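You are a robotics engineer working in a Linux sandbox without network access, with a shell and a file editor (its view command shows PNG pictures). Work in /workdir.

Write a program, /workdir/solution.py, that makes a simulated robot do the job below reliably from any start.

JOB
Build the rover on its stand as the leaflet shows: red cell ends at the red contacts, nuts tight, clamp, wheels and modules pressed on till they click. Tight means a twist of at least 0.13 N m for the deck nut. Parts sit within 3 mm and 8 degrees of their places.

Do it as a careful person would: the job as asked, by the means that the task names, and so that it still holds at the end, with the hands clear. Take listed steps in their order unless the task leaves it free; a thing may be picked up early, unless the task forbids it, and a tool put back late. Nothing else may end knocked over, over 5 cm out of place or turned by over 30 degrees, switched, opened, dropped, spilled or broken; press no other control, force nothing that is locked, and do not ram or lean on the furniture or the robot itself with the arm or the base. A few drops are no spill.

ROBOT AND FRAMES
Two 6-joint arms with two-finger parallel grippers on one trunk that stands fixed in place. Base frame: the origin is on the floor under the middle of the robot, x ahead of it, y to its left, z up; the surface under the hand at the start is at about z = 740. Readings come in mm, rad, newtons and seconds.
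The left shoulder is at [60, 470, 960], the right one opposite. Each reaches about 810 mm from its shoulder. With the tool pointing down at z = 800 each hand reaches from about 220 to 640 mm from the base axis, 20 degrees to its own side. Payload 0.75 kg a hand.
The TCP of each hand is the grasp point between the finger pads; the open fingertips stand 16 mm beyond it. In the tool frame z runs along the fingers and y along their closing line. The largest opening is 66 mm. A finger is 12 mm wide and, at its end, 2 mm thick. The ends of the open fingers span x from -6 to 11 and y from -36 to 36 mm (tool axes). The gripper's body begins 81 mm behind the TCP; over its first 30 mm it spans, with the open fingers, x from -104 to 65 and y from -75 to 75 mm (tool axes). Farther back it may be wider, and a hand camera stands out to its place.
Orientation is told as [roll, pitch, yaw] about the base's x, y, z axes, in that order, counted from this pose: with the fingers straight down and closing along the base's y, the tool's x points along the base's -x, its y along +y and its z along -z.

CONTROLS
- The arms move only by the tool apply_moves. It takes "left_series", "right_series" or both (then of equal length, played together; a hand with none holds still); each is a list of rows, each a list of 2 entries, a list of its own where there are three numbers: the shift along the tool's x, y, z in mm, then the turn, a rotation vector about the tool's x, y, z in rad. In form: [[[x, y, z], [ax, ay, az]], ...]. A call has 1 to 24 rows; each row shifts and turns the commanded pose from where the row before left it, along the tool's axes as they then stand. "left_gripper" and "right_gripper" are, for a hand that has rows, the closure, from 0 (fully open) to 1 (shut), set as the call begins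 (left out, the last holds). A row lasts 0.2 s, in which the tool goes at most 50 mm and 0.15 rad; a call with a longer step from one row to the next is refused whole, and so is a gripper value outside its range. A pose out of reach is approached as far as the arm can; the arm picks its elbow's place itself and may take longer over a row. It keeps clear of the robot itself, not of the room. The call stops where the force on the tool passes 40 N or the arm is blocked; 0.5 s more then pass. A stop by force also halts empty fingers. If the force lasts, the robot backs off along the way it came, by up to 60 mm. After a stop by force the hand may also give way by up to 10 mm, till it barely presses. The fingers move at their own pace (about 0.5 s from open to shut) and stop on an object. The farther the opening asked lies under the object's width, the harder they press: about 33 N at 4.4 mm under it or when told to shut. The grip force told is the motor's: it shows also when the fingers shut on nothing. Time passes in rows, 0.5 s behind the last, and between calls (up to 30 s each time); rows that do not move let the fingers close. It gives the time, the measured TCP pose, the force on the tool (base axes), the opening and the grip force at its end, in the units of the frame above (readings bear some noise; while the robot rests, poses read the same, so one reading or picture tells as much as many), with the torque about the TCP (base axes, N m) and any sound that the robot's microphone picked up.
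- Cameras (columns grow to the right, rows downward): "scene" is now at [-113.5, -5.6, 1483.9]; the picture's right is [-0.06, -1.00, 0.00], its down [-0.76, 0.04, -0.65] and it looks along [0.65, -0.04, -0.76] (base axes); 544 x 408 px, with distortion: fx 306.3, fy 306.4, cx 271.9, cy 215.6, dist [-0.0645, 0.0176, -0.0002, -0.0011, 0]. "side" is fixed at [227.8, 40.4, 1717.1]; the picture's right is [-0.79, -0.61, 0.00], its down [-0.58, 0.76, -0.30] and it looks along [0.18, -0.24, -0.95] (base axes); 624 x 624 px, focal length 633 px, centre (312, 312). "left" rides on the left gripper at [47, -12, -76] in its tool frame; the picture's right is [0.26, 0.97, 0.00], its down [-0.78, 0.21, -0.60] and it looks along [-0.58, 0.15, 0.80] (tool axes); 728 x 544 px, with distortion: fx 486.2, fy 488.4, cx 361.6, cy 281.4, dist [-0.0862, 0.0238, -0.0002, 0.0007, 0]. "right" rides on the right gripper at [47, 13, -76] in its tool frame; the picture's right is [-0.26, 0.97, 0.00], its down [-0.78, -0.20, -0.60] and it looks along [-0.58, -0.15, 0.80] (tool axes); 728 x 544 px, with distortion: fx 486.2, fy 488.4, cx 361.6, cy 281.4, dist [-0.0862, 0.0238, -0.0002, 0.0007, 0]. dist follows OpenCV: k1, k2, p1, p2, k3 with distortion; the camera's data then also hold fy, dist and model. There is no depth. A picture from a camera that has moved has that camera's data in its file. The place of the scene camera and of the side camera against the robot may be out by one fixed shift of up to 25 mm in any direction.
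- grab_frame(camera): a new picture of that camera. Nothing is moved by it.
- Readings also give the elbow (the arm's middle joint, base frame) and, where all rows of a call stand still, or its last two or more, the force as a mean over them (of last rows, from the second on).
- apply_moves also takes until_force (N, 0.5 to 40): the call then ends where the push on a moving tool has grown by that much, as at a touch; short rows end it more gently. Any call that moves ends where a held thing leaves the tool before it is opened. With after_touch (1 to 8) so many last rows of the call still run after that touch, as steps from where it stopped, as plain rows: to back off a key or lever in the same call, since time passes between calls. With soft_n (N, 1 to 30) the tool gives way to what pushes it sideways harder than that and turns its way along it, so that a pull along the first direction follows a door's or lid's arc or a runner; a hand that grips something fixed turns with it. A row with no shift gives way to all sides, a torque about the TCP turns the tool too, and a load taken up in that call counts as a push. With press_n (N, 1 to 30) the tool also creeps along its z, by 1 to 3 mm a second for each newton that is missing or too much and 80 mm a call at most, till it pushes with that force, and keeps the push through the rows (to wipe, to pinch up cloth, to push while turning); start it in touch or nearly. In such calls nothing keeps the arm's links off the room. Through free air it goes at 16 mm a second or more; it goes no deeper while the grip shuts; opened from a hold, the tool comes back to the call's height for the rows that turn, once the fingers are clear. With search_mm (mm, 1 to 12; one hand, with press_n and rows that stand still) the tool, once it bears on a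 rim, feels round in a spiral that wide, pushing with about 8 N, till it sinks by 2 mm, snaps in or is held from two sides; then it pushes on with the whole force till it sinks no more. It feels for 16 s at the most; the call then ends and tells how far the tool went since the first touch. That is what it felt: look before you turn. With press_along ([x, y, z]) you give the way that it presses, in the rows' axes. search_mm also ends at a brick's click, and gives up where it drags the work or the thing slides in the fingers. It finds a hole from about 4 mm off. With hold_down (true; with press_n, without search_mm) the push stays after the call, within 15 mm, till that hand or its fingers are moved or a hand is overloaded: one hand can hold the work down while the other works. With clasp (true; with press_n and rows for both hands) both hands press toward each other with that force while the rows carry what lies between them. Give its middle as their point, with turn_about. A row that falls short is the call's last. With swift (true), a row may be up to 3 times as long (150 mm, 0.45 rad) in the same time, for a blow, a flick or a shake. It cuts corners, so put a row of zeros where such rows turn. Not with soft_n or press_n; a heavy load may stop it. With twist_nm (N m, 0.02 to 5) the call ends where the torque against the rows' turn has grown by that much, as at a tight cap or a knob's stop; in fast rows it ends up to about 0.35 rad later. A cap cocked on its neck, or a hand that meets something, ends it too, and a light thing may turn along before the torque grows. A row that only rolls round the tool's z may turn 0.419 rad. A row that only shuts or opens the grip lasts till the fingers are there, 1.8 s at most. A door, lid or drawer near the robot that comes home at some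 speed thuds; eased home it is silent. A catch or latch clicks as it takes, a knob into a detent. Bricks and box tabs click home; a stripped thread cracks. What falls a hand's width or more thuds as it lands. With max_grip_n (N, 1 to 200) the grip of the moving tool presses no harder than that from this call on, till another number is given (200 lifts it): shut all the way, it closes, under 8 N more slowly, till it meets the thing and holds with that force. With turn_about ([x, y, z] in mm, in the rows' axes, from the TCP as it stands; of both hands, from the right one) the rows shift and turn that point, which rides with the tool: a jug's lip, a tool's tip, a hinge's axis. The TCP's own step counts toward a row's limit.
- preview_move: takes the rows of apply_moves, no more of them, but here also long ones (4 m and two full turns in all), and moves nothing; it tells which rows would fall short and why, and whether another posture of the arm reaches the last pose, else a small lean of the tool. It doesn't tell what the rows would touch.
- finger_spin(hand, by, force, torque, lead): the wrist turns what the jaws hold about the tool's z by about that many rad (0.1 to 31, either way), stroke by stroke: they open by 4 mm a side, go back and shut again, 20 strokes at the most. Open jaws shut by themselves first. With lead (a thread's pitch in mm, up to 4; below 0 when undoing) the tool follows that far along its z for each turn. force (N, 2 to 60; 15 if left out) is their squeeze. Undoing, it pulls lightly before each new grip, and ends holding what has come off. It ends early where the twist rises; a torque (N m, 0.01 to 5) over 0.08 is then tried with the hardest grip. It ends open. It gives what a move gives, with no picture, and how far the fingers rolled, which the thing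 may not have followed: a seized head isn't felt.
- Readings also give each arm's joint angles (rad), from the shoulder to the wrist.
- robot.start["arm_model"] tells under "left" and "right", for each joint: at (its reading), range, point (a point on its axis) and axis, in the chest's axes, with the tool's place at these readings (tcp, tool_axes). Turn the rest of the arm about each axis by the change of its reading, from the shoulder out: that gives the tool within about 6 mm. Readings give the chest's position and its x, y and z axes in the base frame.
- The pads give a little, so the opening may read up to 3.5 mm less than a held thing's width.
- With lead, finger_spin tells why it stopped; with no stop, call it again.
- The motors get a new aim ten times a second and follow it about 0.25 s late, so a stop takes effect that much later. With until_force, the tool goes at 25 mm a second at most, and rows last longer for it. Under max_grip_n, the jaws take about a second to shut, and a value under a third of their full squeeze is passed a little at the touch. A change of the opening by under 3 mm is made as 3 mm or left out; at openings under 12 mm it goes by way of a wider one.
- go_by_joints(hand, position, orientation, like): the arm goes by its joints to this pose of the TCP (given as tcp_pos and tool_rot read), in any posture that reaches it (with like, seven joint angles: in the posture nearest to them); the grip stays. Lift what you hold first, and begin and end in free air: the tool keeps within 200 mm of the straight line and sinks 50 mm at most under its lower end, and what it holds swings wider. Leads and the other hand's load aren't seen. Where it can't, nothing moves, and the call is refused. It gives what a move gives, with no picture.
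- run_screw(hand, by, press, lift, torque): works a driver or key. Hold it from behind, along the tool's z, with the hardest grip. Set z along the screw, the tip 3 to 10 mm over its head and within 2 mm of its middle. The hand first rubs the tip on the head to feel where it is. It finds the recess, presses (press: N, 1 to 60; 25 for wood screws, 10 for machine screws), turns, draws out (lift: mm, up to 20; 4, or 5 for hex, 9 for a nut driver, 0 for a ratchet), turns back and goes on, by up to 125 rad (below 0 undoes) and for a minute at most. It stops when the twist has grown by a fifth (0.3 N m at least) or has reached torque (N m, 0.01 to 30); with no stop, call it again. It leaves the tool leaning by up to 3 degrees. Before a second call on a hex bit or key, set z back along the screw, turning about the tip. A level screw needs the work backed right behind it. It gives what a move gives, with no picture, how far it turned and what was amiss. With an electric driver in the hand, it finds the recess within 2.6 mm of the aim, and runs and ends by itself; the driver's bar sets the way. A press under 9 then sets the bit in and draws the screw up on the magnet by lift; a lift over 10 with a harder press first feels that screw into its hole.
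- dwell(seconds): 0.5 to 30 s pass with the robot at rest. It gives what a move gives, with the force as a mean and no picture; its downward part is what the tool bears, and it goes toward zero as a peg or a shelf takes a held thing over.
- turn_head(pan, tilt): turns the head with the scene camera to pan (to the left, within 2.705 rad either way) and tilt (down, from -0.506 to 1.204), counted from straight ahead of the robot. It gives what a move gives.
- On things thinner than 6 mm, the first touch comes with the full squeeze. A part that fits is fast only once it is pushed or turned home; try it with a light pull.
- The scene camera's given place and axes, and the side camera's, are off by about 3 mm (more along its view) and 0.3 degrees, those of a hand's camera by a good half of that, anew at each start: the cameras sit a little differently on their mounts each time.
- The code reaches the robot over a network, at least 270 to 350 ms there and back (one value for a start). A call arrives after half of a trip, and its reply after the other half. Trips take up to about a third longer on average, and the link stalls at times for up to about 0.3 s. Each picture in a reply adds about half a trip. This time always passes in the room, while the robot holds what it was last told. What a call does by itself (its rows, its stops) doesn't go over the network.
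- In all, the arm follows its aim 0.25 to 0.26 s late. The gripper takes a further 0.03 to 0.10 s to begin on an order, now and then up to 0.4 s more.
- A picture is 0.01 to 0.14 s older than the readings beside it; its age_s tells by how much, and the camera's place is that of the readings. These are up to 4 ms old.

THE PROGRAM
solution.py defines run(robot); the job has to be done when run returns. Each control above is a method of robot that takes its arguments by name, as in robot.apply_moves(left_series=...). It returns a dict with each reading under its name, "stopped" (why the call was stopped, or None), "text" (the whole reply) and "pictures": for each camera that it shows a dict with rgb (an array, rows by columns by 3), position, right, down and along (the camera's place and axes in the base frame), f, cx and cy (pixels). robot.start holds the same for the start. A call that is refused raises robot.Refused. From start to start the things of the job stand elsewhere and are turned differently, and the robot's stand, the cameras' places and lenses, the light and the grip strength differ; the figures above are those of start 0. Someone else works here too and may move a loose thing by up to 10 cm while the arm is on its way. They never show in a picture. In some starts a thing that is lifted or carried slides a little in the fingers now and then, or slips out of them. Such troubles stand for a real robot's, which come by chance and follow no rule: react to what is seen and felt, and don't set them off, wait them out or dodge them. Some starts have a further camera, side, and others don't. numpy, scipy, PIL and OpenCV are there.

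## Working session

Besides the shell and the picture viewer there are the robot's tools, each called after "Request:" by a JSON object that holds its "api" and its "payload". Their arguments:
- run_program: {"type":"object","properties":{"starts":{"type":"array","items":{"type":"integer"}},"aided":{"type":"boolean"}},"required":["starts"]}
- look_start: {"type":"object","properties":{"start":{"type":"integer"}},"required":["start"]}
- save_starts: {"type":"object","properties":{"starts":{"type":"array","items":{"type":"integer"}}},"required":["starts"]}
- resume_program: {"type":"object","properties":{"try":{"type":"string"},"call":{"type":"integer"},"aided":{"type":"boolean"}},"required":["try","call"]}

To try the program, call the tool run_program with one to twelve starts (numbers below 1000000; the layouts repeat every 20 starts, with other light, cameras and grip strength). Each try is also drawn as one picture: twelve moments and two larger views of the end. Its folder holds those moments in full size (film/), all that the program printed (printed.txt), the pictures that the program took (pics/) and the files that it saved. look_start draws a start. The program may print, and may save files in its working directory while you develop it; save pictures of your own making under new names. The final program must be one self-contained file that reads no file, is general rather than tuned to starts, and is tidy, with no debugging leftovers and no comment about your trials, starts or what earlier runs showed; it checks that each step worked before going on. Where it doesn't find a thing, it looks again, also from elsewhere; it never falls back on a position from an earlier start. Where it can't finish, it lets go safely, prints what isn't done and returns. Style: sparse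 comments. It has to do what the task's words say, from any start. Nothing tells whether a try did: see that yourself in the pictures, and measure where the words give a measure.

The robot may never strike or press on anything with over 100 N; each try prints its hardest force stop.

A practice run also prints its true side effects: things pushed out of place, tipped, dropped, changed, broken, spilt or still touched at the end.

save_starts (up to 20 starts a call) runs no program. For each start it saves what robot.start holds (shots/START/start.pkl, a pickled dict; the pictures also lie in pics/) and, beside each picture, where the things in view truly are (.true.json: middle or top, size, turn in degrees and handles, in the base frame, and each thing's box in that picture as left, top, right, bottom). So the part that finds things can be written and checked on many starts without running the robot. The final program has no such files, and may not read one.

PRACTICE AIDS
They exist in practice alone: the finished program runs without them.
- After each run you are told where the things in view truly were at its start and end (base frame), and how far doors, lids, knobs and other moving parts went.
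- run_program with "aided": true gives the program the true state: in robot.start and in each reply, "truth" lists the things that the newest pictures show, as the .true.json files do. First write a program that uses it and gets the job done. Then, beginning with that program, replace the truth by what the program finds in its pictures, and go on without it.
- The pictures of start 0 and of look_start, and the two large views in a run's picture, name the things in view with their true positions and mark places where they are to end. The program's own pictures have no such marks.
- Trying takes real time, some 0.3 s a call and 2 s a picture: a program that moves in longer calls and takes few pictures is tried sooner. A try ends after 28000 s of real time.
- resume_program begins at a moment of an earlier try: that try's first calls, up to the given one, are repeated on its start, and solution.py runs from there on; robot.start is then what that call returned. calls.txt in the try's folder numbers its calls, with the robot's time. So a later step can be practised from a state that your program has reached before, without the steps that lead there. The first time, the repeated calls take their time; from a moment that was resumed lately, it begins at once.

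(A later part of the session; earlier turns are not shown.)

```bash
cd /workdir; cat src/f_*.py
```

```text
# ---------------------------------------------------------------- what is known of the bench

FINGER_HULLS = ([(x, y, 19.5) for x in (-3, 7.5) for y in (0, 2)] + [(x, y, -45) for x in (-17, 19.5) for y in (3, 32)],
                [(x, y, z) for x, z in ((18, -31), (41.5, -64), (-20, -62), (-15, -31)) for y in (3, 40)])
AREA = np.array([[-198., -455.], [150., 455.]])


class Hand:
    """An arm as it truly stands in the station's frame.

    A Kalman filter learns from the arm's pictures where its base stands, how its camera is mounted, and how its
    joints differ from their readings: by an offset, by the load and by the angle. The rest is a passing error.
    """
    BASE, PASSING, MOUNT, OFFSET, LOAD, GAIN = range(6)
    MIDDLE = np.array([0, .8, 1, 0, 1.3, 0])
    REST = spread(.15, .0008)

    def __init__(self, arm, picture, base):
        self.arm, self.side, self.base = arm, arm.side, base
        self.told_mount = inv(arm.tool(arm.q)) @ View(picture).T
        self.errors, self.seen_at = np.zeros((6, 6)), arm.q
        self.cov = block_diag(spread([15, 15, 6], [.008, .008, .03]), self.REST, spread([1.2, 1.2, 1.8], .003),
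                              spread(.02, .045), spread(.002, .002), spread(.002, .002))
        self.load = self.grip = self.first_grip = self.pinch = None
        self.idle = arm.joints(pose([270, 440 * arm.side, 1030], DOWN))[0]

    def bend(self, q):
        e = self.errors
        return e[self.OFFSET] + e[self.LOAD] * self.arm.weight_torque(q) + e[self.GAIN] * (q - self.MIDDLE)

    def tool(self, q=None):
        q = self.arm.q if q is None else q
        return self.base @ self.arm.tool(q + self.bend(q)) @ step(self.errors[self.PASSING])

    @property
    def mount(self):
        return self.told_mount @ step(self.errors[self.MOUNT])

    def joints(self, T):
        ideal = self.arm.joints(inv(self.base) @ T @ inv(step(self.errors[self.PASSING])))[0]
        return ideal - self.bend(ideal - self.bend(ideal))

    @property
    def held(self):
        return self.tool() @ self.grip

    def view(self, picture):
        view = View(picture)
        q = self.arm.q = self.arm.joints(view.T @ inv(self.told_mount))[0]
        keep = np.exp(-np.abs(q - self.seen_at) @ LEVER / 150)
        fade = np.repeat([1, keep, 1, 1, 1, 1], 6)
        self.errors[self.PASSING] *= keep
        self.cov *= np.outer(fade, fade)
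        self.cov[6:12, 6:12] += (1.1 - keep ** 2) * self.REST
        view.T, self.seen_at = self.tool() @ self.mount, q
        for hull, side in itertools.product(FINGER_HULLS, BOTH):
            P = (np.array(hull) + [0, self.arm.width / 2, 0]) * [1, side, 1]
            P = (P[:, None, None] + (P[:, None] - P[:, None, None]) * np.linspace(0, 1, 8)[:, None]).reshape(-1, 3)
            outline_ = cv2.convexHull(np.clip(view.pixel(apply(inv(self.mount), P)), -9000, 9000).astype(np.int32))
            cv2.fillConvexPoly(view.free, outline_, 0)
            cv2.polylines(view.free, [outline_], True, 0, 14)
        return view

    def effects(self):
        """How each error moves the station as the camera sees it."""
        q, tool = self.arm.q, self.tool()
        J = adjoint(self.base) @ self.arm.jacobian(q + self.bend(q), np.zeros(3))
        return -np.hstack([np.eye(6), adjoint(tool), adjoint(tool @ self.mount), J,
                           J * self.arm.weight_torque(q), J * (q - self.MIDDLE)])

    def doubt(self):
        H = self.effects()
        return H @ self.cov @ H.T

    def learn(self, view, station, info):
        H, S = self.effects(), self.doubt()
        gain, camera = self.cov @ H.T @ np.linalg.inv(S), inv(station) @ view.T
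        self.cov -= gain @ (S - np.linalg.inv(np.linalg.inv(S) + info)) @ gain.T
        for _ in range(3):
            self.errors += (gain @ change(np.eye(4), self.tool() @ self.mount @ inv(camera))).reshape(6, 6)
            self.base, self.errors[self.BASE] = step(self.errors[self.BASE]) @ self.base, 0
        view.T = self.tool() @ self.mount

    def unsettle(self, shift):
        """Allows for the station having slid."""
        self.cov[:6, :6] += sliding(shift, 200)


@lru_cache(maxsize=60)
def heights(shape, placed):
    """Lowest corner and cells of a placed shape's height map, at 1 mm."""
    T = np.frombuffer(placed).reshape(4, 4)
    P, scene = apply(T, shape.hull), Scene([(shape, T)])
    low = np.maximum(np.floor(P[:, :2].min(0)), Relief.CORNER).astype(int)
    size = np.maximum(np.minimum(np.ceil(P[:, :2].max(0)) + 1, Relief.CORNER + Relief.SIZE).astype(int) - low, 1)
    cells, eye = np.c_[np.indices(size).reshape(2, -1).T + low, np.zeros(size.prod())], np.array([0, 0, 1e6])
    z = []
    for chunk in np.array_split(unit(cells - eye), 1 + len(cells) // 8000):
        reach, which, _ = scene.cast(eye, chunk)
        z.append(np.where(which >= 0, eye[2] + reach * chunk[:, 2], TABLE_Z))
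    return low - Relief.CORNER, np.concatenate(z).reshape(size).astype(np.float32)


class Relief:
    """The height of the highest thing over each spot of the bench, and within some distances of it."""
    CORNER, SIZE = np.array([-380, -600]), np.array([720, 1200])
    WIDENED = (0, 1, 3, 6, 11, 17)

    def __init__(self, bodies):
        z = np.full(self.SIZE, TABLE_Z, np.float32)
        for shape, T in bodies:
            (i, j), patch = heights(shape, T.tobytes())
            window = z[i:i + patch.shape[0], j:j + patch.shape[1]]
            np.maximum(window, patch[:window.shape[0], :window.shape[1]], out=window)
        layers = [z]
        for r in np.diff(self.WIDENED):
            layers.append(cv2.dilate(layers[-1], (norm(np.indices((2 * r + 1,) * 2).T - r) < r + .3).astype(np.uint8)))
        self.layers = np.array(layers)

    def under(self, P, layer=0):
        i, j = (np.clip((P[..., k] - self.CORNER[k] + .5).astype(int), 0, self.SIZE[k] - 1) for k in (0, 1))
        return self.layers[layer, i, j]

    def dropped(self, shape, T):
        P = apply(T, shape.points)
        return shifted(T, EZ * (self.under(P) - P[:, 2]).max())


class Part:
    def __init__(self, kind, T, views=()):
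        self.kind, self.T, self.views = kind, T, list(views)
        self.merit = self.weight = 0.
        self.seat = None

    @property
    def body(self):
        return self.kind.shape, self.T


def world_spread(T, shift, turn):
    """Covariance, in a pose's own axes, of shifts and turns along the station's axes."""
    A = adjoint(pose(R=T[:3, :3].T))
    return A @ spread(shift, turn) @ A.T


class Finder:
    """Finds loose parts in pictures: by colour, then by colour patterns, then by edges."""
    CELL, LEAST = 4, .2

    def __init__(self):
        self.fixed, self.ground = [(MAT, ORIGIN), (TABLE, ORIGIN), (STAND, ORIGIN)], Relief([(STATION, ORIGIN)])

    def prepare(self, view, bodies):
        """Evens out a picture's light, and notes how well the known things explain it."""
        size = view.free.shape[1] // self.CELL, view.free.shape[0] // self.CELL
        uv = np.indices(size).T.reshape(-1, 2) * self.CELL + (self.CELL - 1) / 2
        scene, rays = Scene(self.fixed + bodies), view.rays(uv)
        reach, which, normal = scene.cast(view.T[:3, 3], rays)
        expected = tones(shaded(scene, which, normal)).reshape(*size[::-1], 3)
        seen = tones(cv2.resize(view.rgb, size, interpolation=cv2.INTER_AREA))
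        view.spots = (view.T[:3, 3] + rays * reach[:, None]).reshape(expected.shape).astype(np.float32)
        x, y = view.spots[..., 0], np.abs(view.spots[..., 1])
        inside = (x > AREA[0, 0]) & (y < AREA[1, 1]) & (x < AREA[1, 0] + 45 * (view.spots[..., 1] < -250))
        view.inside = inside & view.shows(uv).reshape(inside.shape)
        plain = view.inside & (normal[:, 2] > .9).reshape(inside.shape) & (expected[..., 0] > 4.3)
        light = np.median((seen - expected)[plain], 0) * np.ones_like(seen) if plain.any() else 0 * seen
        for blur in (40, 14):
            weight = (plain * np.exp(-2 * misfit(seen - light, expected)))[..., None].astype(np.float32)
            smooth = cv2.GaussianBlur(np.dstack([(seen - expected - light) * weight, weight]), (0, 0), blur)
            light = light + smooth[..., :3] / (smooth[..., 3:] + .02)
        gain = np.exp(-light @ np.linalg.inv(TONES).T).astype(np.float32)
        view.gain, view.coarse = gain, tones(cv2.resize(view.rgb, size, interpolation=cv2.INTER_AREA) * gain)
        near = [np.roll(expected, shift, axis) for shift in (-1, 0, 1) for axis in (0, 1)]
        odd = (np.min([misfit(view.coarse, e, .045, .3, .09) for e in near], 0) * view.inside).astype(np.float32)
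        view.unexplained = cv2.morphologyEx(np.minimum(odd, 2.5), cv2.MORPH_OPEN, np.ones((3, 3)))

    def explain(self, view, part):
        uv = view.project(apply(part.T, part.kind.shape.hull)) / self.CELL
        hull = cv2.convexHull(np.clip(uv, -999, 999).astype(np.int32))
        cv2.fillConvexPoly(view.unexplained, hull, 0)
        cv2.polylines(view.unexplained, [hull], True, 0, 3)

    def evidence(self, view, P, expected):
        """How much better the given tones explain a picture at some points than the known things do."""
        uv = view.project(P)
        small = (uv + .5) / self.CELL - .5
        gain = sample(view.gain, small)
        unlike = unlikeness(tones(sample(view.rgb, uv) * gain), expected, 240 * gain)
        return np.maximum(sample(view.unexplained, small) - unlike, -.8) * view.shows(uv)

    def hints(self, kind, view):
        """Strengths and places of the patches that have a kind's colour."""
        like = np.min([unlikeness(view.coarse, np.array(kind.colour) * f, 240 * view.gain) for f in (1, .6)], 0)
        gain = np.maximum(view.unexplained - like, -.3) * view.inside
        width = kind.girth * view.focal[0] / self.CELL / max(view.T[2, 3], 100)
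        gain = cv2.GaussianBlur(gain.astype(np.float32), (0, 0), width * .3)
        peaks = (gain == cv2.dilate(gain, np.ones((int(width) | 1,) * 2))) & (gain > .2) & view.inside
        P = view.spots[peaks]
        up = view.T[:3, 3] - P
        return zip(gain[peaks], P + up / up[:, 2:] * min(kind.girth * .6, 18))

    def guesses(self, kind, view, place):
        """The resting poses near a place whose colours suit a picture best."""
        eye, found = view.T[:3, 3], []
        grid = np.c_[np.indices((5, 5)).reshape(2, -1).T - 2, np.zeros(25)] * kind.size
        leans = [np.eye(3)]
        for out, edge in ((EX, MAT_X[1]), (-EX, -MAT_X[0]), (EY, MAT_Y), (-EY, MAT_Y)):
            if -6 < place @ out - edge < kind.size + 4:
                leans += [rotation(np.cross(EZ, out) * a) for a in (.35, .7) if a * kind.girth < 18]
        for (n, rest), lean in itertools.product(enumerate(kind.rests), leans):
            for yaw in np.arange(1 if kind.round and abs(rest[2]) > .99 else 24) * PI / 12:
                if n and lean[2, 2] < 1 and kind.rests[n][2] < .99:
                    break
                T = pose(place, lean @ rz(yaw) @ swing(rest, EZ))
                for _ in range(2):
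                    T = self.ground.dropped(kind.shape, T)
                    T = pose(eye + (place - eye) * (T[2, 3] - eye[2]) / (place[2] - eye[2]), T[:3, :3])
                P, expected, area = skin(kind.shape, T, eye, 13)
                shift = np.zeros(3)
                for pitch in (.35, .12, .04)[:2 + (kind.size > 40)]:
                    score = self.evidence(view, P + (shift + grid * pitch)[:, None], expected).sum(1) * area
                    shift = shift + grid[score.argmax()] * pitch
                found.append((score.max() * (1 - .05 * n), n, shifted(T, shift)))
        found.sort(key=lambda f: -f[0])
        chosen = []
        for score, n, T in found:
            if score > .6 * found[0][0] and all(kind.off(T, other)[1] > .33 for _, other in chosen):
                if sum(m == n for m, _ in chosen) < 3:
                    chosen.append((n, self.ground.dropped(kind.shape, T)))
        return chosen[:6]

    def settle(self, kind, T, views, bodies, shift=3., turn=.15):
        """Fits a lying part; one that may lie flat is taken to."""
        others = self.fixed + bodies
        loose = Fit(kind.shape, T, spread(shift, turn), views, others, most=400)
        rest = max([F @ r for r in kind.rests for F in kind.flips], key=lambda r: r @ loose.T[2, :3])
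        if kind.round and abs(rest[2]) < .99:
            rest = rz(heading(loose.T[2, :2])) @ rest
        flat = pose(loose.T[:3, 3], swing(loose.T[:3, :3] @ rest, EZ) @ loose.T[:3, :3])
        sunk = self.ground.dropped(kind.shape, flat)
        lies = abs(sunk[2, 3] - flat[2, 3]) < 3 + 3 * (len(views) == 1)
        if lies:
            eye = views[-1].T[:3, 3]
            flat[:3, 3] = eye + (flat[:3, 3] - eye) * (sunk[2, 3] - eye[2]) / (flat[2, 3] - eye[2])
        tight = Fit(kind.shape, flat, world_spread(flat, [1.5, 1.5, .15 if lies else 2], [.003, .003, .1]), views,
                    others, most=400)
        return tight if tight.score > .9 * loose.score - 3 else loose

    def showing(self, kind, T, views, most=3):
        """The views that show a pose best, from different sides."""
        P = apply(T, kind.shape.hull)
        worth = {v: v.shows(v.project(P)).mean() ** 2 / norm(v.T[:3, 3] - T[:3, 3]) for v in views
                 if v.shows(v.project(P)).mean() > .4}
        chosen = []
        while worth and len(chosen) < most:
            chosen.append(max(worth, key=worth.get))
            sight = chosen[-1].T[:3, 3] - T[:3, 3]
            worth = {v: w * min(1, angle(v.T[:3, 3] - T[:3, 3], sight) / .4) for v, w in worth.items() if v not in chosen}
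        return chosen[::-1]

    def rate(self, kind, fit, views):
        """A part as fitted, with how well its edges and colours agree with the pictures."""
        skins = [skin(kind.shape, fit.T, v.T[:3, 3], 24) for v in views]
        gains = [self.evidence(v, P, expected) for v, (P, expected, _) in zip(views, skins)]
        part, gain = Part(kind, fit.T, views), np.concatenate(gains)
        part.merit = fit.share * np.clip(gain.sum() / max(np.count_nonzero(gain), 1), 0, 1.5) * (fit.count > 20)
        part.weight = fit.share ** 2 * sum(g.sum() * s[2] for g, s in zip(gains, skins)) / len(views) * (fit.count > 20)
        return part

    def identify(self, kind, view, place, views, bodies):
        """The likeliest part of a kind near a place."""
        best, used = Part(kind, pose(place)), []
        while view not in used and len(used) < 2:
            used.append(view)
            for n, T in self.guesses(kind, view, place):
                chosen = self.showing(kind, T, views) or [view]
                part = self.rate(kind, self.settle(kind, T, chosen, bodies), chosen)
                part.weight *= 1 - .05 * n
                best = max(best, part, key=lambda p: p.weight)
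            if best.merit > self.LEAST:
                place = apply(best.T, (kind.shape.hull.min(0) + kind.shape.hull.max(0)) / 2)
                view = ([v for v in best.views if v not in used] or [view])[-1]
        return best

    def search(self, kind, count, views, bodies, least, tries=5):
        """Up to so many parts of a kind that the known things don't account for."""
        hints = sorted([(s, P, v) for v in views for s, P in self.hints(kind, v)], key=lambda h: -h[0])
        tried, found, parts = [], [], []
        for strength, place, view in hints:
            sure = [p for p in found if p.merit > .6]
            if len(sure) >= count or len(tried) >= count + tries:
                break
            if all(norm(place - p.T[:3, 3]) > kind.size + 3 for p in sure) and sum(norm(place - p) < 14 for p in tried) < 2:
                tried.append(place)
                found.append(self.identify(kind, view, place, views, bodies))
        for part in sorted([p for p in found if p.merit > least], key=lambda p: -p.merit):
            if len(parts) < count and all(norm(part.T[:3, 3] - p.T[:3, 3]) > .9 * kind.girth for p in parts):
                parts.append(part)
                for view in views:
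                    self.explain(view, part)
        return parts
```

```bash
cd /workdir; cat src/g_*.py src/h_*.py
```

```text
# ---------------------------------------------------------------- planning

PAD_X = 3.3
FINGER = np.array([[-81, -20, 20, 16, 36], [-60, -26, 33, 6, 29], [-45, -22, 27, 4.5, 24], [0, -7.5, 13.7, 0, 7.8],
                   [16, -2.4, 9, 0, 2]])
PALM = [((-21, 21), (-76, 76), (-112, -79)), ((-36, 32), (-36, 36), (-150, -104)), ((45, 65), (-23, 23), (-92, -73)),
        ((-114, -62), (-23, 23), (-143, -102)), ((-32, 32), (-32, 32), (-235, -150))]
DEPTHS = {6: 0., 10: .1, 13: .6, 15: 1.6}
HEADROOM = np.array([0, 1.2, 3, 4, 6, 12])
REGRASP = 4.


def spaced(low, high, pitch):
    return np.linspace(low, high, int(np.ceil((high - low) / pitch)) + 1)


@lru_cache(maxsize=None)
def gripper(inner, outer):
    """Points on the gripper while it opens from one width to another, and the relief layer that each is tried on."""
    rows = []
    for z in (16, 13, 10, 6, 2, -2, -7, -12, -20, -28, -36, -45, -53, -60, -70, -80):
        x0, x1, y0, y1 = (np.interp(z, FINGER[:, 0], column) for column in FINGER.T[1:])
        rows += [(x, side * y, z, 1 if z > -15 else 3) for x in spaced(x0, x1, 3.2 if z > -15 else 11)
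                 for y in (y0 + inner / 2, y1 + outer / 2) for side in BOTH]
    for spans in PALM:
        P = np.array(list(itertools.product(*[spaced(*s, 22) for s in spans])))
        rows += [(*p, 4) for p in P[((P == P.min(0)) | (P == P.max(0))).sum(1) > 1]]
    rows = np.array(rows, np.float32)
    return rows[:, :3], rows[:, 3].astype(int)


def carried(tools, P):
    return P @ tools[:, :3, :3].transpose(0, 2, 1).astype(np.float32) + tools[:, None, :3, 3].astype(np.float32)


def crowding(relief, tools, inner, outer, roomy=0):
    """How deep the gripper, with its margins, dips into things at each tool pose; negative where it is clear."""
    P, layer = gripper(round(inner), round(outer))
    dips = [np.zeros(0)]
    for first in range(0, len(tools), 500):
        X = carried(tools[first:first + 500], P)
        dips.append((relief.under(X, layer + roomy) + HEADROOM[layer + roomy] - X[..., 2]).max(1))
    return np.concatenate(dips)


def strain(hand, tools):
    """How awkward tool poses are for an arm; infinite out of its reach."""
    q, far = hand.arm.joints(inv(hand.base) @ tools)
    q = q - hand.bend(hand.arm.q)
    margin = np.minimum(q - LOW, HIGH - q)
    bent = q[:, 2] - CRANK
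    cost = 1.5 * (np.maximum(.95 - bent, 0) / .4) ** 2 + .6 * (np.maximum(1 - margin / .25, 0) ** 2).sum(1)
    return np.where((margin.min(1) > .03) & (bent > .45) & (far > 250), cost, np.inf)


def sight(hand, tools):
    """The line from the camera to the fingertips."""
    return tools[..., :3, :3] @ unit(10 * EZ - hand.mount[:3, 3])


class Grasps:
    """All the ways to hold a kind of part: tool poses in its frame."""

    def __init__(self, kind):
        scene, rows = Scene([(kind.shape, np.eye(4))]), []
        for n, (middle, closing, width) in enumerate(kind.pinches):
            tried = [(swing(EY, closing) @ rz(flip) @ ry(a), depth)
                     for flip in (0, PI) for a in np.arange(36) * PI / 18 for depth in DEPTHS]
            poses = np.array([pose(middle - R @ [PAD_X, 0, depth], R) for R, depth in tried])
            P, layer = gripper(round(width + 2), round(width + 6))
            gaps = [scene.distance(X, 5.) - 1.5 * (layer - 1) - .3 for X in carried(poses, P).astype(float)]
            rows += [(T, n, width, DEPTHS[depth]) for T, gap, (_, depth) in zip(poses, gaps, tried) if gap.min() > 0]
        self.poses, self.pinch, self.width, self.cost = (np.array(c) for c in zip(*rows))
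        self.kind = kind

    def costs(self, hand, T, relief=None, lift=30 * EZ):
        """The cost of each grasp on a part at T, and the like pose of the part that it is least for.

        Without a relief the part is taken to lie in the open.
        """
        alike = self.kind.alike(T)
        a, g = np.nonzero(alike[:, 2, :3] @ self.poses[:, :3, 2].T < -.42)
        tools = alike[a] @ self.poses[g]
        cost = strain(hand, tools)
        keep = cost < np.inf
        a, g, tools, cost = a[keep], g[keep], tools[keep], cost[keep]
        raised = tools.copy()
        raised[:, :3, 3] += lift
        cost = np.maximum(cost, .6 * strain(hand, raised)) + .5 * np.arccos(-tools[:, 2, 2].clip(-1, 1)) ** 2
        cost += np.arccos(-sight(hand, tools)[:, 2].clip(-1, 1)) ** 2 + 1.5 * tools[:, 2, 1] ** 2
        for width in np.unique(self.width[g]):
            k = np.flatnonzero((self.width[g] == width) & (cost < np.inf))
            if relief is None:
                P, layer = gripper(round(width), round(width + 6))
                rim = np.union1d(ConvexHull(P).vertices, np.flatnonzero(P[:, 2] == 16))
                low = (tools[k, 2, :3] @ P[rim].T + tools[k, 2, 3:] - HEADROOM[layer[rim]]).min(1)
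                cost[k[low < apply(T, self.kind.shape.hull)[:, 2].min()]] = np.inf
            else:
                clear = crowding(relief, tools[k], width, width + 5) < 0
                cost[k[~clear]] = np.inf
                cost[k[clear]] += np.clip(crowding(relief, tools[k[clear]], width, width + 9, 1) / 4, 0, 1)
        table = np.full((len(alike), len(self.poses)), np.inf)
        table[a, g] = cost
        return table.min(0), alike[table.argmin(0)]


grasps_of = lru_cache(maxsize=None)(Grasps)


def parking_spots(relief, kind, hands, most=7):
    """Level, empty spots, well apart, that are handy for both arms."""
    P = np.array([(x, y, 0.) for x in np.arange(-185, 150, 8) for y in np.arange(-400, 401, 8)])
    ring = np.array([(r * np.cos(a), r * np.sin(a), 0) for r in spaced(0, kind.size * .9, 6) for a in np.arange(24) * PI / 12])
    P[:, 2] = relief.under(P)
    level = (P[:, 2] < .5) & (P[:, 0] - kind.size > AREA[0, 0] + 15)
    for layer in (0, 2):
        level &= np.abs(relief.under(P[:, None] + ring, layer) - P[:, 2:]).max(1) < .5
    P = P[level]
    cost = np.max([norm(P - apply(h.base, h.arm.shoulder)) for h in hands], 0) - 3 * P[:, 2]
    cost += relief.under(P[:, None] + ring * (1 + 25 / kind.size), 3).max(1) * 2
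    spots = []
    while len(spots) < most and (cost < np.inf).any():
        spots.append(P[cost.argmin()])
        cost = np.where(norm(P - spots[-1]) < 50 + 12 * len(spots), np.inf, cost)
    return spots


def plan_carry(hands, relief, kind, start, goal, lift, dislike=None):
    """The first move of the cheapest chain of grasps that takes a part to its goal.

    Gives the hand, the grasp's number, the part's pose now and after the move, and whether that is the goal.
    """
    grasps = grasps_of(kind)

    def row(T, *more):
        costs, poses = zip(*[grasps.costs(hand, T, *more) for hand in hands])
        return np.concatenate(costs), np.concatenate(poses)
    own = np.tile(grasps.cost, len(hands))
    (first, starts), (last, goals) = row(start, relief), row(goal, relief, lift)
    first = first + own + (0 if dislike is None else dislike)
    if not min(first.min(), last.min()) < np.inf or max(first.min(), last.min()) == np.inf:
        raise Trouble(f'no grasp reaches the {kind.name}' + ("'s place" if first.min() < np.inf else ''))
    stops, fees = [], []
    if (first + last).min() > first.min() + last.min() + REGRASP + 1:
        for spot, (n, rest) in itertools.product(parking_spots(relief, kind, hands), enumerate(kind.rests)):
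            for yaw in np.arange(1 if kind.round and abs(rest[2]) > .99 else 18) * PI / 9:
                stops.append(relief.dropped(kind.shape, pose(spot, rz(yaw) @ swing(rest, EZ))))
                fees.append(REGRASP + .7 * n)
    table, checked = np.array([row(T)[0] for T in stops]).reshape(len(stops), len(own)), {}
    while True:
        onward, stop_for, next_grasp = last, np.full(len(own), -1), None
        for _ in range(3 * bool(stops)):
            next_grasp = (table + own + onward).argmin(1)
            through = table + ((table + own + onward).min(1) + fees)[:, None]
            stop_for = np.where(through.min(0) < last, through.argmin(0), -1)
            onward = np.minimum(through.min(0), last)
        k = (first + onward).argmin()
        if (first + onward)[k] == np.inf:
            raise Trouble(f'no way to bring the {kind.name} to its place')
        chain = [stop_for[k]]
        while chain[-1] >= 0 and len(chain) < 4:
            chain.append(stop_for[next_grasp[chain[-1]]])
        fresh = [s for s in chain if s >= 0 and s not in checked]
        if not fresh:
            break
        for s in fresh:
            table[s], checked[s] = row(stops[s], relief)
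    hand, g = divmod(k, len(grasps.poses))
    plan_carry.note = (first + onward)[k], len(chain) - 1
    return hands[hand], g, starts[k], goals[k] if chain[0] < 0 else checked[chain[0]][k], chain[0] < 0


LOOKS = np.array([rz(lean) @ ry(tilt) @ rz(roll - lean) @ DOWN for tilt in np.arange(5) * .22
                  for lean in np.arange(16 if tilt else 1) * PI / 8 for roll in np.arange(12) * PI / 6])


def plan_look(hands, relief, point, distance, along=-EZ):
    """The hand and the tool pose that show a point best from a distance."""
    options = []
    for hand in hands:
        tools = np.tile(np.eye(4), (len(LOOKS), 1, 1))
        aim = apply(hand.mount, np.array([0, .07, 1]) * distance)
        tools[:, :3, :3], tools[:, :3, 3] = LOOKS, point - LOOKS @ aim
        cost = strain(hand, tools) + 5 * np.arccos((LOOKS @ hand.mount[:3, 2] @ unit(along)).clip(-1, 1)) ** 2
        cost += .15 * np.abs(hand.arm.joints(inv(hand.base) @ tools)[0] - hand.arm.q).max(1)
        k = np.flatnonzero(cost < np.inf)
        cost[k[crowding(relief, tools[k], WIDEST, WIDEST, 1) > -15]] = np.inf
        options.append((cost.min(), hand, tools[cost.argmin()]))
    cost, hand, tool = min(options, key=lambda o: o[0])
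    if cost == np.inf:
        raise Trouble('no pose to look from')
    return hand, tool


def plan_route(hand, relief, goal):
    """Joint angles to pass on the way to a tool pose, clear of everything."""
    def raised(T, height):
        inward = unit((apply(hand.base, hand.arm.shoulder) - T[:3, 3]) * [1, 1, 0])
        tools = np.array([shifted(T, height * EZ + pull * inward) for pull in (0, .3 * height, .7 * height, height)])
        return [hand.joints(T) for T in tools[strain(hand, tools) < np.inf][:1]] if height else []

    def dip(path):
        q = np.vstack([np.linspace(a, b, 2 + int(np.abs(b - a) @ LEVER / 18)) for a, b in zip(path, path[1:])])
        tools = np.array([hand.tool(k) for k in q])
        dips = crowding(relief, tools, hand.arm.width, hand.arm.width, 1)
        if hand.load:
            X = carried(tools, apply(hand.grip, hand.load.kind.shape.points[::4]))
            dips = np.maximum(dips, (relief.under(X, 2) - X[..., 2]).max(1))
        from_ends = [norm(tools[:, :3, 3] - tools[k, :3, 3]) + 60 * norm(q - q[k]) for k in (0, -1)]
        allowed = np.max([np.maximum(dips[k] + 1.5 - .25 * d, -14) for k, d in zip((0, -1), from_ends)], 0)
        return (dips - allowed).max()
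    here, end, tried = hand.tool(), hand.joints(goal), []
    for up, down in sorted(itertools.product((0, 35, 80, 150), repeat=2), key=sum):
        path = [*raised(here, up), *raised(goal, down), end]
        tried.append((dip([hand.arm.q, *path]), path))
        if tried[-1][0] < 0:
            return path
    for via in (hand.idle, (hand.idle + end) / 2):
        path = [*raised(here, 80), via, *raised(goal, 80), end]
        tried.append((dip([hand.arm.q, *path]), path))
    depth, path = min(tried, key=lambda t: t[0])
    if depth > 10:
        raise Trouble('no clear way for the arm')
    return path


# ---------------------------------------------------------------- looking and moving about

KIT = {DECK: 1, MOTOR: 2, CELL: 2, CONTROLLER: 1, DRIVER: 1, WHEEL: 2, RANGE: 1, CLAMP: 1, SOUNDER: 1, SPACER: 4, NUT: 4}
FRAME = Shape(box((-300, 185), (-700, 700), (700, 840), DARK) + sum([rod((60, 470 * s), (840, 1000), 95, DARK) for s in BOTH], []))


class Bench:
    """The two hands, and the things on the table as far as they have been seen."""

    def __init__(self, rig):
        self.rig, self.parts, self.views, self.active = rig, [], [], None
        self.finder, self.chassis = Finder(), Part(Kind('chassis', CHASSIS, BLUE, [EZ], []), ORIGIN)
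        self.cells = np.array([(x, y, 5.) for x in np.arange(-185, 161, 15) for y in np.arange(-435, 436, 15)])
        self.hands, self._relief = [], (None, None)

    def bodies(self, *but):
        held = {hand.load: hand.held for hand in self.hands if hand.load}
        return [(p.kind.shape, held.get(p, p.T)) for p in self.parts + [self.chassis] if p not in but]

    def relief(self, *but):
        base = self.hands[0].base
        frame = pose((base[:3, 3] / 8).round() * 8, rz(round(heading(base[:, 0]) / .03) * .03))
        bodies = [(shape, pose((T[:3, 3] * 2).round() / 2, rotation(rotvec(T[:3, :3]).round(2))))
                  for shape, T in self.bodies(*but, *[hand.load for hand in self.hands])]
        bodies += [(MAT, ORIGIN), (SURROUNDS, ORIGIN), (FRAME, frame)]
        key = b''.join(T.tobytes() for _, T in bodies)
        if key != self._relief[0]:
            self._relief = key, Relief(bodies)
        return self._relief[1]

    def begin(self):
        """Clears the head's view, finds the station, and lets each hand find it too."""
        rig, start = self.rig, self.rig.robot.start
        self.hands = [Hand(arm, start['pictures'][arm.name], pose([-480, 0, -748])) for arm in rig.arms]
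        for hand in self.hands:
            hand.arm.resume()
            hand.arm.slide([hand.idle], **{hand.arm.name + '_gripper': 0.})
        for pan, tilt in ((0, .95), (-.3, .8), (.3, .8)):
            rig.call('turn_head', pan=pan, tilt=tilt)
            view = View(rig.picture('scene'))
            view.T = self.hands[0].base @ view.T
            station, score = rough_fit(BENCH, spread([100, 150, 3], [.005, .005, .25]), view)
            if score > .25:
                break
        else:
            raise Trouble('the station is not to be seen')
        for hand in self.hands:
            hand.base = inv(station) @ hand.base
        for hand in self.hands:
            for k in range(5):
                self.turn_to(np.array([-20, hand.side * (70 - 20 * k), 0]), 290 - 15 * k, [hand], rz(2. * k) @ [.1 * k, 0, -1])
                view = self.look(hand, True)
                if view.sure:
                    self.views.append(view)
                    break
            else:
                raise Trouble(f'the {hand.arm.name} hand does not find the station')

    def use(self, hand):
        """Sends the other hand out of the way."""
        if self.active not in (None, hand):
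            self.rest(self.active)
        self.active = hand

    def rest(self, hand):
        self.go(hand, hand.tool(hand.idle))

    def go(self, hand, tool, pace=45.):
        if hand.arm.lost:
            hand.arm.resume()
        hand.arm.slide(plan_route(hand, self.relief(), tool), pace)

    def turn_to(self, point, distance, hands=None, along=-EZ):
        hand, tool = plan_look(hands or self.hands, self.relief(), point, distance, along)
        self.use(hand)
        if hand.arm.width < WIDEST - 3:
            hand.arm.open_to(WIDEST)
        self.go(hand, tool)
        return hand

    def track(self, shape, T, cov, slip, view, others):
        """Fits a thing that mostly stays put but may have slid; tells also whether it has."""
        fit = Fit(shape, T, cov, [view], others)
        if fit.share < .5 and fit.count > 80:
            slid = Fit(shape, T, cov + slip, [view], others)
            if slid.share > max(.33, 1.25 * fit.share):
                return slid, True
        return fit, False

    def look(self, hand, first=False):
        """Takes a picture and finds from it where the hand truly is, and the chassis, which has play on its stand."""
        view = hand.view(self.rig.picture(hand.arm.name))
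        others = self.bodies() + [(TABLE, ORIGIN), (STAND, ORIGIN)]
        if first:
            T = rough_fit(BENCH, hand.doubt(), view)[0]
            for _ in range(4):
                fit = Fit(STATION, T, hand.doubt() / 20, [view], others, tries=3000)
                T = fit.T
        else:
            fit, slid = self.track(MAT, ORIGIN, hand.doubt(), sliding(5, 200), view, others)
            for each in self.hands * slid:
                each.unsettle(5.)
        view.sure, view.fit = fit.share > (.42 if first else .3) and fit.count > 30, [fit]
        if view.sure:
            hand.learn(view, fit.T, fit.info)
        if view.sure or not first:
            self.follow_chassis(hand, view)
        return view

    def follow_chassis(self, hand, view):
        chassis, doubt, play = self.chassis, hand.doubt(), sliding(.4, 70)
        others = self.bodies(chassis) + self.finder.fixed
        fit, slid = self.track(CHASSIS, chassis.T, doubt + play, sliding(2, 70), view, others)
        view.fit.append(fit)
        if fit.count > 40 and fit.share > .2:
            play = sliding(2, 70) if slid else play
            error = step(doubt @ np.linalg.solve(doubt + play, change(chassis.T, fit.T)))
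            hand.learn(view, error, fit.info @ np.linalg.inv(np.eye(6) + play @ fit.info))
            motion = inv(error) @ fit.T @ inv(chassis.T)
            for part in [chassis] + [p for p in self.parts if p.seat]:
                part.T = motion @ part.T

    def cover(self, views):
        """How well each cell of the table has been seen."""
        seen = np.zeros(len(self.cells))
        for view in views:
            sight_ = self.cells - view.T[:3, 3]
            shown = np.all([view.shows(view.project(self.cells + d)) for d in 14 * np.r_[np.eye(3), -np.eye(3)[:2]]], 0)
            seen += shown * np.clip(2.5 * -unit(sight_)[:, 2] - 1.1, 0, 1) * np.clip((420 - norm(sight_)) / 130, 0, 1)
        return seen

    def scan(self, need, views, most, least=.1):
        """Looks at the table till its cells have been seen as often as needed."""
        near = np.exp(-.5 * (norm(self.cells[:, None] - self.cells) / 55) ** 2)
        aimed = np.zeros(len(self.cells))
        for _ in range(most):
            lack = near @ np.clip(need - self.cover(views), 0, 1) / near.sum(1).max() / (1 + 2 * aimed)
            if lack.max() < least:
                break
            k = (lack * (1 + 3 * (self.cells[:, 1] * self.active.side > -60) * (lack > least))).argmax()
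            aimed += near[k]
            hand = self.turn_to(self.cells[k], 235, along=rz(2.4 * len(views)) @ [.2, 0, -1])
            view = self.look(hand)
            if view.sure:
                views.append(view)
        return views

    def missing(self):
        return {kind: n for kind, count in KIT.items() if (n := count - sum(p.kind is kind for p in self.parts))}

    def recognise(self, views, least=.4):
        for view in views:
            self.finder.prepare(view, self.bodies())
        for kind, count in self.missing().items():
            self.parts += self.finder.search(kind, count, views, self.bodies(), least)

    def survey(self, kind=None):
        """Looks over the whole table, and again from elsewhere while parts (of a kind) are missing."""
        views, self.views = self.views, []
        for need, most, least in ((1.1, 18, .45), (2.2, 12, .33), (3.3, 10, .2)):
            self.recognise(self.scan(need, views, most), least)
            if kind not in self.missing() if kind else not self.missing():
                break

    def search_near(self, kind, place, views=()):
        """Looks for a part that is not where it was."""
        views, near = list(views), norm(self.cells - place * [1, 1, 0])
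        for need, most in ((0, 0), (1.2 * (near < 45), 2), (1.5 * (near < 120), 5)):
            self.recognise(self.scan(need, views, most, .02))
            if kind not in self.missing():
                return
        self.survey(kind)

    def review(self, part, view):
        """Corrects a lying part's pose by a new view; False if it isn't there."""
        finder, kind, others = self.finder, part.kind, self.bodies(part)
        finder.prepare(view, others)
        fit = Fit(kind.shape, part.T, spread(1., .025), [view], finder.fixed + others)
        stayed = finder.rate(kind, fit, [view]).merit > finder.LEAST and kind.off(fit.T, part.T)[0] < 2
        views = finder.showing(kind, part.T, part.views, 2) * int(stayed) + [view]
        for earlier in views[:-1]:
            finder.prepare(earlier, others)
        found = [finder.identify(kind, view, part.T[:3, 3], views, others)]
        found.append(finder.rate(kind, finder.settle(kind, part.T, views, others), views))
        found[-1].weight *= 1.15
        best = max(found, key=lambda p: p.weight)
        note('review', kind.name, stayed, '%.2f' % best.merit, change(part.T, kind.nearest(best.T, part.T)))
        if best.merit < finder.LEAST:
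            return False
        T = kind.nearest(best.T, part.T)
        if kind is WHEEL:
            sides = [T, T @ pose(R=rx(PI))]
            T = max(sides, key=lambda T: sum(finder.evidence(v, *skin(kind.shape, T, v.T[:3, 3], 30)[:2]).sum() for v in views)
                    + 4 * T[:3, 2] @ part.T[:3, 2])
            note('sides', [[round(float(finder.evidence(v, *skin(kind.shape, T, v.T[:3, 3], 30)[:2]).sum())) for v in views] for T in sides], T[:3, 2])
        part.T = Fit(kind.shape, T, world_spread(T, [.25, .25, .1], .003), [view], finder.fixed + others).T
        part.views, part.merit = views, best.merit
        return True
```

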